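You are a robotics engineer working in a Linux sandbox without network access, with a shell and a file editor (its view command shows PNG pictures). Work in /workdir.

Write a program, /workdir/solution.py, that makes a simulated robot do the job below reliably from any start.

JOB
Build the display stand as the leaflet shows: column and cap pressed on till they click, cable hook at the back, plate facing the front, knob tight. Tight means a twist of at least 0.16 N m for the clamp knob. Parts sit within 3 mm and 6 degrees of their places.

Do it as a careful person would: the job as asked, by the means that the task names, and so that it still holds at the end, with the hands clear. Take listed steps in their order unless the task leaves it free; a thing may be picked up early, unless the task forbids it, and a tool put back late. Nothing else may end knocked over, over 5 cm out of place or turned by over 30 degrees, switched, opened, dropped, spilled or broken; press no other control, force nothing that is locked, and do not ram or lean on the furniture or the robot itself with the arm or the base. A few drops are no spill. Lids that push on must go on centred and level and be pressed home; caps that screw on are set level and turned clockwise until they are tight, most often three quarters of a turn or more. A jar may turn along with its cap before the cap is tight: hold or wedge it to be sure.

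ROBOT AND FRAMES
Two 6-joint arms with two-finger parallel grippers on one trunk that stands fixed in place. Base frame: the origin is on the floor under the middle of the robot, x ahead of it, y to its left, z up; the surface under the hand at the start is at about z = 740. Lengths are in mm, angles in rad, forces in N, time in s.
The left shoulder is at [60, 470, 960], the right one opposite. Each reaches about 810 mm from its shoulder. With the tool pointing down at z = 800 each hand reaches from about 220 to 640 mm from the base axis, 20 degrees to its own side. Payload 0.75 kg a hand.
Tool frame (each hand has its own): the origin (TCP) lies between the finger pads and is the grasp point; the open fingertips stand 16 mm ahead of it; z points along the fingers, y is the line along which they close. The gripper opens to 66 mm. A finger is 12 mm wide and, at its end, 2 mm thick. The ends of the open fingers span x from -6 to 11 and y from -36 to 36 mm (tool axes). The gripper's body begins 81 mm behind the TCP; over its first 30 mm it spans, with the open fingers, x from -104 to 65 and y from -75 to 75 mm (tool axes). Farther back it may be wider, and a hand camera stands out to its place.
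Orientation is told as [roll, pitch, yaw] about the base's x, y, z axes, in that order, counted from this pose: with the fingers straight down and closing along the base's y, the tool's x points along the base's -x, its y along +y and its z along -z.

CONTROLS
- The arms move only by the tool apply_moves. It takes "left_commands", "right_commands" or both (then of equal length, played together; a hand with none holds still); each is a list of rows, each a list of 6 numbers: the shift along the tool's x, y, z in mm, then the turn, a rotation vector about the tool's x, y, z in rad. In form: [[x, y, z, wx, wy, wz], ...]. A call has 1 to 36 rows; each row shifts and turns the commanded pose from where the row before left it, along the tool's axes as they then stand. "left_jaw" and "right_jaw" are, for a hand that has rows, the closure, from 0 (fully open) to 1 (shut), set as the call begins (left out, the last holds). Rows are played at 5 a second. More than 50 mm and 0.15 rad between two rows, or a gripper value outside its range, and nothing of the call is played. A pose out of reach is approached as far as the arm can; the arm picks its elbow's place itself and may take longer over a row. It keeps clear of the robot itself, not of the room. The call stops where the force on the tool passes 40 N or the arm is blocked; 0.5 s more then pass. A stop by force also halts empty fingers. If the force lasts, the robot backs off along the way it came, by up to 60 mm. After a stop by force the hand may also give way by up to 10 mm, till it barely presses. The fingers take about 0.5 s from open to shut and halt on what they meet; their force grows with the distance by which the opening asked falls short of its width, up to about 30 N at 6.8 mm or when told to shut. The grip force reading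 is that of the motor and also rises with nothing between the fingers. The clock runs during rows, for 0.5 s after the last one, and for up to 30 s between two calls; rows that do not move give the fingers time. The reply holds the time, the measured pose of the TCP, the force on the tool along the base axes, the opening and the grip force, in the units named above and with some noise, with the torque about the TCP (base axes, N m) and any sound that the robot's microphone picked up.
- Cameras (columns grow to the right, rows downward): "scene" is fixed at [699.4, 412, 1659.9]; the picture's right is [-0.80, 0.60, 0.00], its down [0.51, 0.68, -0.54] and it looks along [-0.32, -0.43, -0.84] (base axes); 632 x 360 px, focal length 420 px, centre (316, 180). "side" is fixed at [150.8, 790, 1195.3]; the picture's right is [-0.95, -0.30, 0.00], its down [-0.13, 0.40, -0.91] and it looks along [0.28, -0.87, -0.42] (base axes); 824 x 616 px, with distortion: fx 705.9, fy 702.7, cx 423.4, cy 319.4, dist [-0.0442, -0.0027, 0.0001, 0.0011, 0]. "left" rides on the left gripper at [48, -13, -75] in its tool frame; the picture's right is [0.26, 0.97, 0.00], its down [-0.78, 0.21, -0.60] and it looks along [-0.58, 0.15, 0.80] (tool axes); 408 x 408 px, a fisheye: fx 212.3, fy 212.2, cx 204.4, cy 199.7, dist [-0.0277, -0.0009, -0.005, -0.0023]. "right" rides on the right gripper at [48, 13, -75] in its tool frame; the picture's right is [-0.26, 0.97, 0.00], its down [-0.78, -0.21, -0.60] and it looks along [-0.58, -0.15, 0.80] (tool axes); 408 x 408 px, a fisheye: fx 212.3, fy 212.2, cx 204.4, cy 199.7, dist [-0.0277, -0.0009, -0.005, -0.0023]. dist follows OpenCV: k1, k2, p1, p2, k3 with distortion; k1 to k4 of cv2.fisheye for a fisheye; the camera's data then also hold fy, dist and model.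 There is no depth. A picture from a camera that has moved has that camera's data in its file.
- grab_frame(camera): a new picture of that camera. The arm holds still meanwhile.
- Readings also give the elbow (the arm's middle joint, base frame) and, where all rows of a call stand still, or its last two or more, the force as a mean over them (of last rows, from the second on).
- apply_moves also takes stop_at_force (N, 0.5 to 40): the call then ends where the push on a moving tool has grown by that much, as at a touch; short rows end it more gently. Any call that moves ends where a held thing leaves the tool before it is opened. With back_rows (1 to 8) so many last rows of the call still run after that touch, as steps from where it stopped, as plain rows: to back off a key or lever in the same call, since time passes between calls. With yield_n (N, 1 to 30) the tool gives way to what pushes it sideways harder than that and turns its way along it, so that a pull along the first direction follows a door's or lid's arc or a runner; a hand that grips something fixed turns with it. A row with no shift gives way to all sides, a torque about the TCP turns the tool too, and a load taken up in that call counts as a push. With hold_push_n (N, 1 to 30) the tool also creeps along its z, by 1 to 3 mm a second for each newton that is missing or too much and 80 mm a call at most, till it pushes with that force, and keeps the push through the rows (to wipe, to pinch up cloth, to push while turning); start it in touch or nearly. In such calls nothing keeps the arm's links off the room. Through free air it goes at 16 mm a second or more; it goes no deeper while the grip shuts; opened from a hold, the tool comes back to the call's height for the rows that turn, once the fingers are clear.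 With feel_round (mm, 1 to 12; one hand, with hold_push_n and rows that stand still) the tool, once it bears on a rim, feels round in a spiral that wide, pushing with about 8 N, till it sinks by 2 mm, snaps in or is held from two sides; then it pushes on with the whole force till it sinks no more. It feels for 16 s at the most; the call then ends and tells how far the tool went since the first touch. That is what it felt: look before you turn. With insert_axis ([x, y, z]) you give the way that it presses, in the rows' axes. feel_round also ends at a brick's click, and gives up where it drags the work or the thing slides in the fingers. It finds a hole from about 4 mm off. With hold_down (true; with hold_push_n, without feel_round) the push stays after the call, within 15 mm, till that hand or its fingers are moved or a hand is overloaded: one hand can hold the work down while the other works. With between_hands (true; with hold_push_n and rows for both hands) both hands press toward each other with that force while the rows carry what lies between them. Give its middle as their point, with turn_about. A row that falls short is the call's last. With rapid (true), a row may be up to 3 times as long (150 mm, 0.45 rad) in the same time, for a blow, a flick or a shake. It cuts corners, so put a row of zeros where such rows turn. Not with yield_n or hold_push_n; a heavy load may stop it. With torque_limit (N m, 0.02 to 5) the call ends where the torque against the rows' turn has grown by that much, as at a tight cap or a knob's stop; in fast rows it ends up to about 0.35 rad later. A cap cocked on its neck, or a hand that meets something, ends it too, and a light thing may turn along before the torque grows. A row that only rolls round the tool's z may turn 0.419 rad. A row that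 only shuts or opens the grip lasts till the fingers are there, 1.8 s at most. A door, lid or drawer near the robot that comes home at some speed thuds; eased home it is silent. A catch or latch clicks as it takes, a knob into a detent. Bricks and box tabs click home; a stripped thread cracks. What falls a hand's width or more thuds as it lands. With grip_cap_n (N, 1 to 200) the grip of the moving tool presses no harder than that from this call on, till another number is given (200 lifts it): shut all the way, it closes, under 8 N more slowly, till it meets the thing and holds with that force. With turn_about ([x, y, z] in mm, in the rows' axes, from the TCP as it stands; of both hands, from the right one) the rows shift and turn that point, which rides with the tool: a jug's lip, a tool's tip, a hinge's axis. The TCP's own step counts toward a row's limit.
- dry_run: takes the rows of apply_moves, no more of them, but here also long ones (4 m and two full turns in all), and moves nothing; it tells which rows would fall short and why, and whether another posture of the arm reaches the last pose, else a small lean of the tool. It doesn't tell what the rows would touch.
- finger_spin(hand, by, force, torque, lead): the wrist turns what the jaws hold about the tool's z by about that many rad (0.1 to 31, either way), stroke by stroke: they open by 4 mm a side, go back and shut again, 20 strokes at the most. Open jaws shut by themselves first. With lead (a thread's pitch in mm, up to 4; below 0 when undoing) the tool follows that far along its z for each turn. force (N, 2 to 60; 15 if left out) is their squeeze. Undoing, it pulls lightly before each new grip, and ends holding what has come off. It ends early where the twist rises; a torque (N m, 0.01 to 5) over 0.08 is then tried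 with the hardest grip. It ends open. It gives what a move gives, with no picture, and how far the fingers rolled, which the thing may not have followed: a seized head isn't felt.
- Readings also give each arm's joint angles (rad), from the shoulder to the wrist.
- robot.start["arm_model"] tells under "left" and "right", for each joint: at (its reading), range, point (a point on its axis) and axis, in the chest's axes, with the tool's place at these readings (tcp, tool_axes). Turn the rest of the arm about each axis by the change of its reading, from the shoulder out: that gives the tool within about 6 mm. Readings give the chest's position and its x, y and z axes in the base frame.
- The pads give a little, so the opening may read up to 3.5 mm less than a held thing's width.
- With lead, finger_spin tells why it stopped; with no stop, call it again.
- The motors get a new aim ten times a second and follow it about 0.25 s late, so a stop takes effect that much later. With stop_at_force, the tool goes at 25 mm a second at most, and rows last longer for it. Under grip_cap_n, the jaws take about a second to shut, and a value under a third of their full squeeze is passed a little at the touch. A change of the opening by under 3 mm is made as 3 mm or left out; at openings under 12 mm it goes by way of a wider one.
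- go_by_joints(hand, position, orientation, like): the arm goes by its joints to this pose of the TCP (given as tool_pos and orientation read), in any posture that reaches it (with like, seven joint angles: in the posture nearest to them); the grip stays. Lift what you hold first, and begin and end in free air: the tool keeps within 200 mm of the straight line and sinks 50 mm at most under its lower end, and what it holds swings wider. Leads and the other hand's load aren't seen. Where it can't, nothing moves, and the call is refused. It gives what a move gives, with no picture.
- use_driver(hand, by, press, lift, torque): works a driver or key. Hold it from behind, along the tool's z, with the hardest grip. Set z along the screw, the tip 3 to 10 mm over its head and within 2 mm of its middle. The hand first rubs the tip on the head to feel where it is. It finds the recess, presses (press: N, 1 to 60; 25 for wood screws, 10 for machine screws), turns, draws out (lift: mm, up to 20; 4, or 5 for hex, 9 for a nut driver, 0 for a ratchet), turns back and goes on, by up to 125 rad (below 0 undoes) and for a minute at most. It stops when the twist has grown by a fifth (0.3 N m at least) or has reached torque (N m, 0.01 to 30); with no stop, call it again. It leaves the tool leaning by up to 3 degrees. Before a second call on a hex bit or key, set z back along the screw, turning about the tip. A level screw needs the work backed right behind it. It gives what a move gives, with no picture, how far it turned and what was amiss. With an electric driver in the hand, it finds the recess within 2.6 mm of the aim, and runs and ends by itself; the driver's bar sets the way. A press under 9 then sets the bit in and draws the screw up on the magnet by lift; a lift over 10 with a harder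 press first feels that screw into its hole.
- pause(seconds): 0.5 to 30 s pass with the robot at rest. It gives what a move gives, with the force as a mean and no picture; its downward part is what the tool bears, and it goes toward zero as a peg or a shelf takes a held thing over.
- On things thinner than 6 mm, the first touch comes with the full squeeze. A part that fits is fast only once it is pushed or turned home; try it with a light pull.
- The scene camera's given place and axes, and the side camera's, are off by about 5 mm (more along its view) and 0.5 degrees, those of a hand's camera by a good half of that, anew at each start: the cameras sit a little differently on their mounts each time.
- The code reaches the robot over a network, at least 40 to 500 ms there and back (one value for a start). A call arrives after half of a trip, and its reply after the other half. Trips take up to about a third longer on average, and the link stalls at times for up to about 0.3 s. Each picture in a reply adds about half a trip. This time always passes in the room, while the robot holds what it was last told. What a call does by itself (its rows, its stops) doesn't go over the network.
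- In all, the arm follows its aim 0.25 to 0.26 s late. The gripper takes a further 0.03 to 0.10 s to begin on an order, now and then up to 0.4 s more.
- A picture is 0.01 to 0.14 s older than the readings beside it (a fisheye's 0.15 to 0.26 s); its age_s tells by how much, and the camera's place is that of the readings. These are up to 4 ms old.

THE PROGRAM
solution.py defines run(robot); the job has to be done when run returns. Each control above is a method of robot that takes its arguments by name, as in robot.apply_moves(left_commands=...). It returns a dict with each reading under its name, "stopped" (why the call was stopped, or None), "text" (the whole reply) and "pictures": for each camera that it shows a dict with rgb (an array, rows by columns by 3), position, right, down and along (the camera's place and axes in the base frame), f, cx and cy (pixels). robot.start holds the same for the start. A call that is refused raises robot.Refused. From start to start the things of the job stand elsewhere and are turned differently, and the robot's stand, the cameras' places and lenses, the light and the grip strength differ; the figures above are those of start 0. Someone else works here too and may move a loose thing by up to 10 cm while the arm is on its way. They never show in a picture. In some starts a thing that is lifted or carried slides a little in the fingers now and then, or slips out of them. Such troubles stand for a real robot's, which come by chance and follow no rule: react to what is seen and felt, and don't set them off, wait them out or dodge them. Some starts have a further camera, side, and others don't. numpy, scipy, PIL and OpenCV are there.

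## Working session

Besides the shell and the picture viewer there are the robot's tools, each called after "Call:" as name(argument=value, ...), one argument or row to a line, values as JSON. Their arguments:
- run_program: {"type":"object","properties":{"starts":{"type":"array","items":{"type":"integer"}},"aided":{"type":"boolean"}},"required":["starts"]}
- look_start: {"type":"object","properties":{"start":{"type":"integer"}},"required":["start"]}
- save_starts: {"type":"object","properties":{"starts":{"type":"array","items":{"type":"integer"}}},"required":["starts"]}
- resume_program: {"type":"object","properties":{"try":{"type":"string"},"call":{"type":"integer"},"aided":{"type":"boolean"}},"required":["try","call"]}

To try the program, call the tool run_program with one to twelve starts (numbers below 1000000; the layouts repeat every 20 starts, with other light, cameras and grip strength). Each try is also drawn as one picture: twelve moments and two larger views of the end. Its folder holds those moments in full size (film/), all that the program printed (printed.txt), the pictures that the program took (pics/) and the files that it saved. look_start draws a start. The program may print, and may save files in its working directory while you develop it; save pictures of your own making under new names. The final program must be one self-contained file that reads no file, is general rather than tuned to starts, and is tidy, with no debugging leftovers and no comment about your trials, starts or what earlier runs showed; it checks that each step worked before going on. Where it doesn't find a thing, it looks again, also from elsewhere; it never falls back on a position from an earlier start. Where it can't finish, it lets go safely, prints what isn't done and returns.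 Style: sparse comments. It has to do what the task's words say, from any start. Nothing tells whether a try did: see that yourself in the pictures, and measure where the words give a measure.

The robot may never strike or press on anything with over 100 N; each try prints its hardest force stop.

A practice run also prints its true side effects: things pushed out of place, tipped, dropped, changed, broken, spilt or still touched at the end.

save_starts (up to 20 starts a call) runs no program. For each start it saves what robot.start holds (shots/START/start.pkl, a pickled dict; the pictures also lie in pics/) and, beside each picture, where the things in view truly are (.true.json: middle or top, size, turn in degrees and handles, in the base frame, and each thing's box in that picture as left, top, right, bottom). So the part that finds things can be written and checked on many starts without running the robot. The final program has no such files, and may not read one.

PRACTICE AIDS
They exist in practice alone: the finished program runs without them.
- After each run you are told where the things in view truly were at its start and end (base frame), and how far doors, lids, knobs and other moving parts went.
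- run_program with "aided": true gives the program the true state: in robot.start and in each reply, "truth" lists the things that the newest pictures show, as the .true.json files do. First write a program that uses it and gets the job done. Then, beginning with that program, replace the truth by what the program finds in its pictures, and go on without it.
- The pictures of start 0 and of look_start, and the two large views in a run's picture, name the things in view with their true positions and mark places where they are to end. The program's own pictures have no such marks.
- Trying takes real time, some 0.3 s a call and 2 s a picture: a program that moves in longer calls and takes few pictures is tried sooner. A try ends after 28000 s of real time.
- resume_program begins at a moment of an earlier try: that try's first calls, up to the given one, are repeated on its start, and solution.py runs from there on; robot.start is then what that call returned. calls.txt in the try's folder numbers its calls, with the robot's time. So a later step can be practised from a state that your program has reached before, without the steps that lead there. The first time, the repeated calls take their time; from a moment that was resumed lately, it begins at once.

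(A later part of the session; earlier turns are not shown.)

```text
truly, at the end (base frame, mm): display stand foot middle [467.0, -87.0, 776.0], turned -72.0 degrees; column boot middle [645.0, 57.0, 758.0], turned -171.0 degrees; cable clip middle [512.0, 49.0, 755.0], turned 81.0 degrees; height spacer middle [509.0, 289.0, 757.0], turned -109.0 degrees; height spacer middle [397.0, 206.0, 765.0], turned 105.0 degrees; stand arm middle [435.0, -319.0, 787.0], turned 177.0 degrees; swivel washer middle [635.0, -380.0, 758.0], turned -88.0 degrees; mounting plate middle [609.0, -286.0, 799.0], turned -88.0 degrees; stand column middle [519.0, -70.0, 862.0], turned -162.0 degrees; clamp knob middle [555.0, -383.0, 756.0], turned -88.0 degrees; column cap middle [428.0, 67.0, 757.0], turned -88.0 degrees; orange cloth middle [754.0, 377.0, 766.0], its own corners [[640.0, 419.0, 741.0], [780.0, 393.0, 741.0], [896.0, 299.0, 741.0], [698.0, 418.0, 800.0]], 19% lying open; cream parts board middle [534.0, -99.0, 774.0], turned -88.0 degrees
5. -25.  -1.   7.   1.] lag [ 5. 11.  7.  3.  2.  4.]
[291]     anchor True
[292]         learn l short [-1. -9. 16.  1. -8. -4.] side [-1. -1.  1.  1.  1.  1.] bias [ -3. -22. -11.  -0.   2.  -1.] lag [ 5. 12.  8.  3.  2.  4.]
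[293]     anchor True
[294]         learn l short [ 6.  8. -7. -3. -5.  3.] side [-1.  1. -1. -1. -1.  1.] bias [  2. -16. -17.  -2.  -1.   0.] lag [ 5. 12.  8.  3.  2.  4.]
[295]     anchor True
[296]         learn l short [-3. -0. -4.  4.  3. -1.] side [-1.  -0.2  0.8  1.   1.   1. ] bias [ -1. -16. -17.   0.   1.   0.] lag [ 5. 12.  8.  3.  2.  4.]
[297]     anchor True
[298]         learn l short [ 1.  7.  2.  1.  3. -6.] side [ 1. -1.  1. -1. -1. -1.] bias [  0. -10. -15.   1.   3.  -3.] lag [ 5. 12.  8.  3.  2.  4.]
[299]     anchor True
[300]         learn l short [ 1.  8.  4. -1. -3.  1.] side [-1. -1.  1.  1. -1.  1.] bias [  1.  -3. -12.   0.   0.  -2.] lag [ 5. 12.  8.  3.  2.  4.]
[301]     anchor True
[302]         learn r short [ -6. -13.  11.  11. -10.  -8.] side [ 1.   1.  -1.  -0.8  1.  -1. ] bias [  4.  -6.   6. -15.  -5.   8.] lag [4. 9. 4. 3. 2. 4.]
[303]     anchor True
[304]         learn r short [-2. -7.  2.  6.  2. -6.] side [-1. -1.  1.  1.  1.  1.] bias [  2. -12.   7. -11.  -3.   5.] lag [4. 9. 4. 3. 2. 4.]
[305]     anchor True
[306]         learn r short [  1.   6. -11.  -4.   6.  -2.] side [-1.  1. -1. -1. -1.  1.] bias [  3.  -8.  -2. -13.   1.   4.] lag [4. 9. 4. 3. 2. 4.]
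[307]     anchor True
[308]         learn r short [ 3. -4. -3. -2. -5.  1.] side [-1.  -0.4  0.8  1.   1.   1. ] bias [  5.  -8.  -2. -14.  -2.   4.] lag [4. 9. 4. 3. 2. 4.]
[309]     anchor True
[310]         learn r short [3. 1. 1. 0. 6. 4.] side [ 1. -1.  1. -1. -1. -1.] bias [  8.  -7.  -0. -14.   2.   7.] lag [4. 9. 4. 3. 2. 4.]
[311]     anchor True
[312]         learn r short [ 3. 14. -3. -4.  1. 12.] side [-1. -1.  1.  1. -1.  1.] bias [ 11.   6.  -3. -16.   3.  14.] lag [4. 9. 4. 3. 2. 4.]
[313]     anchor True
[313]   find ['boot'] 12 views; missing []
[313] == boot real 2564 sim 679
[313]   reach left boot at (511.4,285.5,751.9 y-109.6 t7.3) tilt 59 q [ 0.05  1.03  1.24  0.88  1.48 -2.17] true[645.0, 57.0, 758.0] y-261 t0 mine[512. 286. 762.]
[314]         learn l short [ -2. -13.  -9.   4.  10.   8.] side [-1.  1. -1.  1.  1. -1.] bias [ -1. -14. -20.   3.   7.   2.] lag [ 5. 11.  8.  3.  2.  4.]
[315]     refit boot 0.29 moved [0.2 1.4 4.0 -0.3 2.8 -1.3]
Trouble: the boot is not where it was.
STOPPED: too many troubles

start 62: the program ran to its end; ended at 1309 s after 491 calls; force stops 0; side effects: none; picture: runs/030_start62/film.png
truly, at the start (base frame, mm): display stand foot middle [445.0, -140.0, 776.0], turned -90.0 degrees; column boot middle [535.0, 30.0, 758.0], turned -90.0 degrees; cable clip middle [283.0, -87.0, 752.0], turned 151.0 degrees; height spacer middle [392.0, 251.0, 757.0], turned -73.0 degrees; height spacer middle [293.0, 194.0, 762.0], turned 73.0 degrees; stand arm middle [383.0, -373.0, 787.0], turned 167.0 degrees; swivel washer middle [535.0, -425.0, 758.0], turned -90.0 degrees; mounting plate middle [512.0, -330.0, 799.0], turned -90.0 degrees; stand column middle [551.0, 108.0, 766.0], turned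 -6.0 degrees; clamp knob middle [455.0, -425.0, 756.0], turned -90.0 degrees; column cap middle [388.0, 56.0, 757.0], turned 100.0 degrees; cream parts board middle [445.0, -140.0, 774.0], turned -90.0 degrees; display stand leaflet middle [715.0, -140.0, 873.0], turned -90.0 degrees; orange cloth middle [654.0, 327.0, 766.0], its own corners [[540.0, 369.0, 741.0], [680.0, 343.0, 741.0], [796.0, 249.0, 741.0], [598.0, 368.0, 800.0]], 19% lying open
truly, at the end (base frame, mm): display stand foot middle [445.0, -112.0, 776.0], turned -70.0 degrees; column boot middle [497.0, -94.0, 772.0], turned -70.0 degrees; cable clip middle [510.0, -89.0, 789.0], turned -69.0 degrees; height spacer middle [497.0, -94.0, 813.0], turned -161.0 degrees; height spacer middle [497.0, -94.0, 848.0], turned -160.0 degrees; stand arm middle [468.0, -103.0, 905.0], turned -70.0 degrees; swivel washer middle [431.0, -117.0, 902.0], turned -43.0 degrees; mounting plate middle [413.0, -123.0, 916.0], turned -71.0 degrees; stand column middle [497.0, -94.0, 862.0], turned 110.0 degrees; clamp knob middle [429.0, -118.0, 939.0], turned -58.0 degrees; column cap middle [497.0, -94.0, 963.0], turned 20.0 degrees; cream parts board middle [445.0, -140.0, 774.0], turned -90.0 degrees; orange cloth middle [654.0, 327.0, 766.0], its own corners [[540.0, 369.0, 741.0], [680.0, 343.0, 741.0], [796.0, 249.0, 741.0], [598.0, 368.0, 800.0]], 19% lying open
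alls [-1.5 0.6 -0.2 0.2 -0.5 -0.2]
[469]     grip 16 -> 16.2
[469]     withdraw right
[470] == knob real 5539 sim 1235
[471]         learn r short [ 6.  0.  2. -3. -4.  2.] side [-1. -1.  1.  1. -1.  1.] bias [  2. -20.  -7.  -3.  -1.   2.] lag [ 6. 14.  8.  3.  1.  4.]
[472]     refit foot 0.88 moved [-0.2 0.2 -0.0 -0.0 -0.0 0.0]
[472]     seen on post knob 1.00 (70.1,-0.0,65.5 y0.0 t0.7) true[429.0, -118.0, 939.0] y-31 t2 mine[ 425. -122.  939.]
[473]         learn r short [ 3. -7.  9.  5. -6. -5.] side [ 0.1  1.  -1.   0.5 -1.  -1. ] bias [  2. -25.  -0.  -3.  -5.  -1.] lag [ 6. 13.  7.  3.  1.  4.]
[474]     refit foot 0.89 moved [0.2 -0.0 0.1 -0.0 0.1 -0.0]
[475]         learn r short [ 2.  2. -3.  2.  1. -1.] side [ 0.2  1.  -1.   1.   1.  -1. ] bias [  2. -23.  -3.  -2.  -5.  -1.] lag [ 6. 13.  7.  3.  1.  4.]
[476]     refit foot 0.88 moved [-0.1 -0.2 0.1 -0.0 -0.0 0.0]
[477]         learn r short [ 1.  5. -9.  2.  7.  3.] side [-0.1  1.  -1.   1.   1.  -0.7] bias [  2. -20.  -9.  -1.  -1.  -1.] lag [ 6. 13.  7.  3.  2.  4.]
[477]     settle 1.3 in 0 calls [0.2 1.3 0.0 0.0 0.2 -0.1]
[478]     grip 0 -> 29.9
[479]    >> stopped in row 19 (right hand): the torque grew by the amount asked; the commanded pose is now the measured one
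[479]     roll 4.50 to -0.14 twist -0.27 w 28.7 stopped in row 19 (right hand): the torque grew by the amount asked; the commanded pose is now the measured one
[481]     roll 0.05 to -0.11 twist 0.07 w 28.7 None
[482]     roll 0.03 to -0.09 twist 0.49 w 28.7 None
[482]     twist_home True -0.09 twist 0.49
[484]     grip 43 -> 42.6
[484]     withdraw right
[485] == knob real 5682 sim 1277
[487]         learn r short [-3. -0.  0.  5.  1. -7.] side [-1. -1.  1.  1. -1. -1.] bias [ -1. -20.  -8.   2.  -1.  -6.] lag [ 6. 13.  7.  3.  2.  4.]
[488]     refit foot 0.87 moved [-0.0 0.0 -0.2 0.0 -0.1 -0.2]
[488]     seen on post knob 1.00 (70.1,-0.0,65.4 y-0.0 t0.4) true[429.0, -118.0, 939.0] y-148 t2 mine[ 424. -121.  938.]
[489]         learn r short [ 1.  6. -4.  1.  1.  2.] side [-1. -1.  1.  1. -1. -1.] bias [ -0. -15. -11.   3.  -0.  -5.] lag [ 6. 13.  7.  3.  2.  4.]
[490]     refit foot 0.87 moved [-0.2 -0.2 -0.0 0.0 -0.0 0.1]
[490]     seen on post plate 1.00 (69.9,0.3,40.4 y-0.6 t2.2) true[413.0, -123.0, 916.0] y-161 t3 mine[ 408. -127.  917.]
The knob is on.
[491]         learn r short [ 2. 11.  5.  1. -0. 11.] side [-1. -1.  1. -1.  1.  1.] bias [ 2. -5. -7.  3. -0.  2.] lag [ 6. 13.  7.  3.  2.  4.]
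[491] end real 5763

start 70: the program ran to its end; ended at 1069 s after 396 calls; force stops 0; side effects: none; picture: runs/030_start70/film.png
truly, at the start (base frame, mm): display stand foot middle [495.0, -90.0, 776.0], turned -90.0 degrees; column boot middle [517.0, 183.0, 758.0], turned 82.0 degrees; cable clip middle [489.0, 80.0, 755.0], turned -90.0 degrees; height spacer middle [438.0, 165.0, 765.0], turned 161.0 degrees; height spacer middle [394.0, 307.0, 757.0], turned -18.0 degrees; stand arm middle [436.0, -452.0, 779.0], turned 90.0 degrees; swivel washer middle [585.0, -375.0, 758.0], turned -90.0 degrees; mounting plate middle [562.0, -280.0, 799.0], turned -90.0 degrees; stand column middle [590.0, 180.0, 848.0], turned -90.0 degrees; clamp knob middle [505.0, -375.0, 756.0], turned -90.0 degrees; column cap middle [375.0, 87.0, 757.0], turned -80.0 degrees; cream parts board middle [495.0, -90.0, 774.0], turned -90.0 degrees
truly, at the end (base frame, mm): display stand foot middle [444.0, -67.0, 776.0], turned -72.0 degrees; column boot middle [497.0, -50.0, 772.0], turned 107.0 degrees; cable clip middle [510.0, -46.0, 789.0], turned -73.0 degrees; height spacer middle [497.0, -50.0, 848.0], turned 18.0 degrees; height spacer middle [496.0, -50.0, 813.0], turned -162.0 degrees; stand arm middle [468.0, -59.0, 905.0], turned -72.0 degrees; swivel washer middle [429.0, -71.0, 902.0], turned -22.0 degrees; mounting plate middle [412.0, -78.0, 916.0], turned -71.0 degrees; stand column middle [496.0, -50.0, 862.0], turned -163.0 degrees; clamp knob middle [428.0, -72.0, 939.0], turned -76.0 degrees; column cap middle [496.0, -50.0, 963.0], turned -73.0 degrees; cream parts board middle [495.0, -90.0, 774.0], turned -90.0 degrees
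de [-1. -1.  1.  0. -1. -1.] bias [ 0. -4.  1.  1.  0. -1.] lag [ 4. 15.  5.  3.  2.  3.]
[368]     settle 0.6 in 2 calls [-0.3 -0.4 -0.4 0.3 0.2 0.2]
[369]     grip 0 -> 30.6
[370]     roll 4.50 to 2.10 twist 0.11 w 30.6 None
[371]     grip 40 -> 39.8
[372]     roll -4.50 to -2.39 twist -0.07 w 39.8 None
[372]     settle 1.0 in 0 calls [0.4 -0.5 -1.3 0.3 0.4 0.8]
[373]     grip 0 -> 30.1
[374]     roll 4.50 to 2.10 twist 0.08 w 29.2 None
[375]     grip 40 -> 40.2
[376]     roll -4.50 to -2.37 twist -0.03 w 40.2 None
[377]         learn r short [ -0.  -3.  15.   1. -13.  -5.] side [-0.6  1.  -1.  -1.   1.  -1. ] bias [ 0. -5.  6.  1. -2. -2.] lag [ 4. 15.  4.  3.  2.  3.]
[377]     settle 1.3 in 1 calls [0.3 -0.0 -2.6 -0.1 -0.0 0.3]
[378]     grip 0 -> 29.0
[379]     roll 4.50 to 2.10 twist 0.07 w 28.8 None
[380]     grip 40 -> 39.8
[381]     roll -4.50 to -2.38 twist -0.03 w 39.8 None
[382]         learn r short [-0.  1. -6. -1.  1. -8.] side [-1.   1.   1.  -0.3 -1.  -1. ] bias [ 0. -5.  4.  1. -2. -3.] lag [ 4. 15.  4.  3.  2.  3.]
[382]     settle 1.3 in 1 calls [-1.1 0.2 1.4 -0.1 -0.2 0.4]
[383]     grip 0 -> 30.6
[384]    >> stopped in row 17 (right hand): the torque grew by the amount asked; the commanded pose is now the measured one
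[384]     roll 4.50 to -0.31 twist -0.1 w 30.6 stopped in row 17 (right hand): the torque grew by the amount asked; the commanded pose is now the measured one
[386]     roll 0.05 to -0.29 twist 0.1 w 30.6 None
[387]     roll 0.03 to -0.26 twist 0.35 w 30.6 None
[387]     twist_home True -0.26 twist 0.35
[389]     grip 45 -> 44.6
[389]     withdraw right
[390] == knob real 5028 sim 1035
[392]         learn r short [ -4. -14. -18.   3.   2.   0.] side [ 1.  1. -1. -1. -1.  1.] bias [ -3. -17. -12.   3.  -1.  -3.] lag [ 4. 15.  4.  3.  2.  3.]
[393]     refit foot 0.84 moved [-0.0 -0.3 -0.0 0.0 -0.0 -0.0]
[393]     seen on post knob 1.00 (70.1,-0.0,65.5 y-0.0 t0.4) true[428.0, -72.0, 939.0] y-166 t2 mine[428. -72. 939.]
[394]         learn r short [ 4. -5.  5. -4. -2.  5.] side [ 1.  1.  1. -1. -1.  1.] bias [  0. -21.  -7.   1.  -3.   0.] lag [ 4. 15.  4.  3.  2.  3.]
[395]     refit foot 0.85 moved [-0.8 0.1 -0.1 0.0 -0.0 -0.1]
[395]     seen on post plate 1.00 (70.4,0.3,40.3 y2.6 t1.8) true[412.0, -78.0, 916.0] y-161 t3 mine[412. -78. 917.]
The knob is on.
[396]         learn r short [-0. 20.  2. -2. -2.  0.] side [-1. -1.  1.  1.  1. -1.] bias [ 0. -5. -6. -0. -4.  0.] lag [ 4. 14.  4.  3.  2.  3.]
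[396] end real 5107

start 75: the program ran to its end; ended at 973 s after 414 calls; force stops 0; side effects: none; picture: runs/030_start75/film.png
truly, at the start (base frame, mm): display stand foot middle [445.0, -40.0, 776.0], turned -90.0 degrees; column boot middle [557.0, 134.0, 758.0], turned 38.0 degrees; cable clip middle [455.0, 202.0, 755.0], turned 110.0 degrees; height spacer middle [319.0, 328.0, 757.0], turned -60.0 degrees; height spacer middle [413.0, 302.0, 762.0], turned 28.0 degrees; stand arm middle [343.0, -321.0, 787.0], turned 173.0 degrees; swivel washer middle [535.0, -325.0, 758.0], turned -90.0 degrees; mounting plate middle [512.0, -230.0, 799.0], turned -90.0 degrees; stand column middle [540.0, 230.0, 848.0], turned -90.0 degrees; clamp knob middle [438.0, -303.0, 756.0], turned -18.0 degrees; column cap middle [345.0, 130.0, 757.0], turned -90.0 degrees; cream parts board middle [445.0, -40.0, 774.0], turned -90.0 degrees; display stand leaflet middle [717.0, -31.0, 873.0], turned -90.0 degrees
truly, at the end (base frame, mm): display stand foot middle [390.0, -34.0, 776.0], turned -83.0 degrees; column boot middle [445.0, -27.0, 772.0], turned -83.0 degrees; cable clip middle [459.0, -26.0, 789.0], turned -83.0 degrees; height spacer middle [445.0, -27.0, 813.0], turned 7.0 degrees; height spacer middle [445.0, -28.0, 848.0], turned -173.0 degrees; stand arm middle [415.0, -31.0, 905.0], turned -82.0 degrees; swivel washer middle [375.0, -37.0, 902.0], turned -9.0 degrees; mounting plate middle [357.0, -40.0, 916.0], turned -82.0 degrees; stand column middle [445.0, -27.0, 862.0], turned -172.0 degrees; clamp knob middle [373.0, -37.0, 939.0], turned -20.0 degrees; column cap middle [445.0, -27.0, 963.0], turned -83.0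 degrees; cream parts board middle [445.0, -40.0, 774.0], turned -90.0 degrees
 1. -0. -1.  1.] bias [ 3. -1. -5. -6.  8.  2.] lag [ 6. 12.  4.  3.  2.  3.]
[389]     settle 1.0 in 2 calls [1.0 0.1 -0.4 0.2 0.2 0.3]
[390]     grip 0 -> 30.4
[391]     roll 4.50 to 2.09 twist 0.12 w 30.0 None
[392]     grip 40 -> 40.0
[393]     roll -4.49 to -2.38 twist -0.02 w 40.0 None
[394]         learn r short [-0.  4. -3.  2. -4. -5.] side [ 0.1  1.  -1.   1.   1.  -1. ] bias [ 3. -0. -6. -5.  8.  1.] lag [ 6. 13.  5.  3.  2.  3.]
[395]         learn r short [-0.  5. -1.  0. -6. -0.] side [ 0.6  1.  -1.   0.   1.   0.6] bias [ 3.  1. -7. -5.  6.  1.] lag [ 6. 13.  5.  3.  2.  3.]
[396]         learn r short [ 0.  8. -9.  1.  5.  0.] side [-0.  1. -1. -0. -1. -0.] bias [ 3.  4. -9. -5.  7.  1.] lag [ 6. 14.  5.  3.  2.  3.]
[396]     settle 1.1 in 3 calls [-0.2 0.6 -1.9 -0.2 0.0 0.3]
[397]     grip 0 -> 28.6
[398]     roll 4.50 to 2.10 twist 0.09 w 28.6 None
[399]     grip 40 -> 39.6
[400]     roll -4.50 to -2.38 twist -0.05 w 39.6 None
[401]         learn r short [-1. -4. 11.  0. -6. -6.] side [-1. -1.  1.  1. -1. -1.] bias [ 2.  2. -5. -5.  6.  0.] lag [ 6. 14.  6.  3.  2.  3.]
[401]     settle 1.3 in 1 calls [0.4 -1.0 -1.3 0.0 0.1 0.3]
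[402]     grip 0 -> 30.0
[403]    >> stopped in row 15 (right hand): the torque grew by the amount asked; the commanded pose is now the measured one
[403]     roll 4.50 to -0.57 twist -0.06 w 29.5 stopped in row 15 (right hand): the torque grew by the amount asked; the commanded pose is now the measured one
[405]     roll 0.05 to -0.53 twist 0.36 w 29.5 None
[405]     twist_home True -0.53 twist 0.36
[407]     grip 44 -> 43.4
[407]     withdraw right
[408] == knob real 4568 sim 942
[410]         learn r short [ -3. -17. -12.   4.  -5.   0.] side [ 1. -1.  1. -1. -1.  1.] bias [ -0. -13. -16.  -3.   3.   1.] lag [ 6. 15.  6.  3.  2.  3.]
[411]     refit foot 0.87 moved [-0.1 0.3 -0.1 0.0 -0.0 0.0]
[411]     seen on post knob 1.00 (70.1,0.1,65.4 y0.0 t0.5) true[373.0, -37.0, 939.0] y-110 t2 mine[377. -35. 939.]
[412]         learn r short [-2. -6.  5. -3. -7.  0.] side [ 1.  1.  1. -1. -1.  1.] bias [ -2. -18. -12.  -4.  -2.   1.] lag [ 6. 14.  6.  3.  2.  3.]
[413]     refit foot 0.85 moved [-0.5 -1.0 -0.0 -0.0 -0.0 0.1]
[413]     seen on post plate 1.00 (70.0,0.2,39.2 y0.4 t1.8) true[357.0, -40.0, 916.0] y-172 t3 mine[360. -37. 916.]
The knob is on.
[414]         learn r short [-5. 11.  7.  4.  4. -9.] side [-1. -1.  1.  1.  1. -1.] bias [-6. -8. -6. -2.  1. -5.] lag [ 6. 14.  6.  3.  2.  4.]
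[414] end real 4661
```

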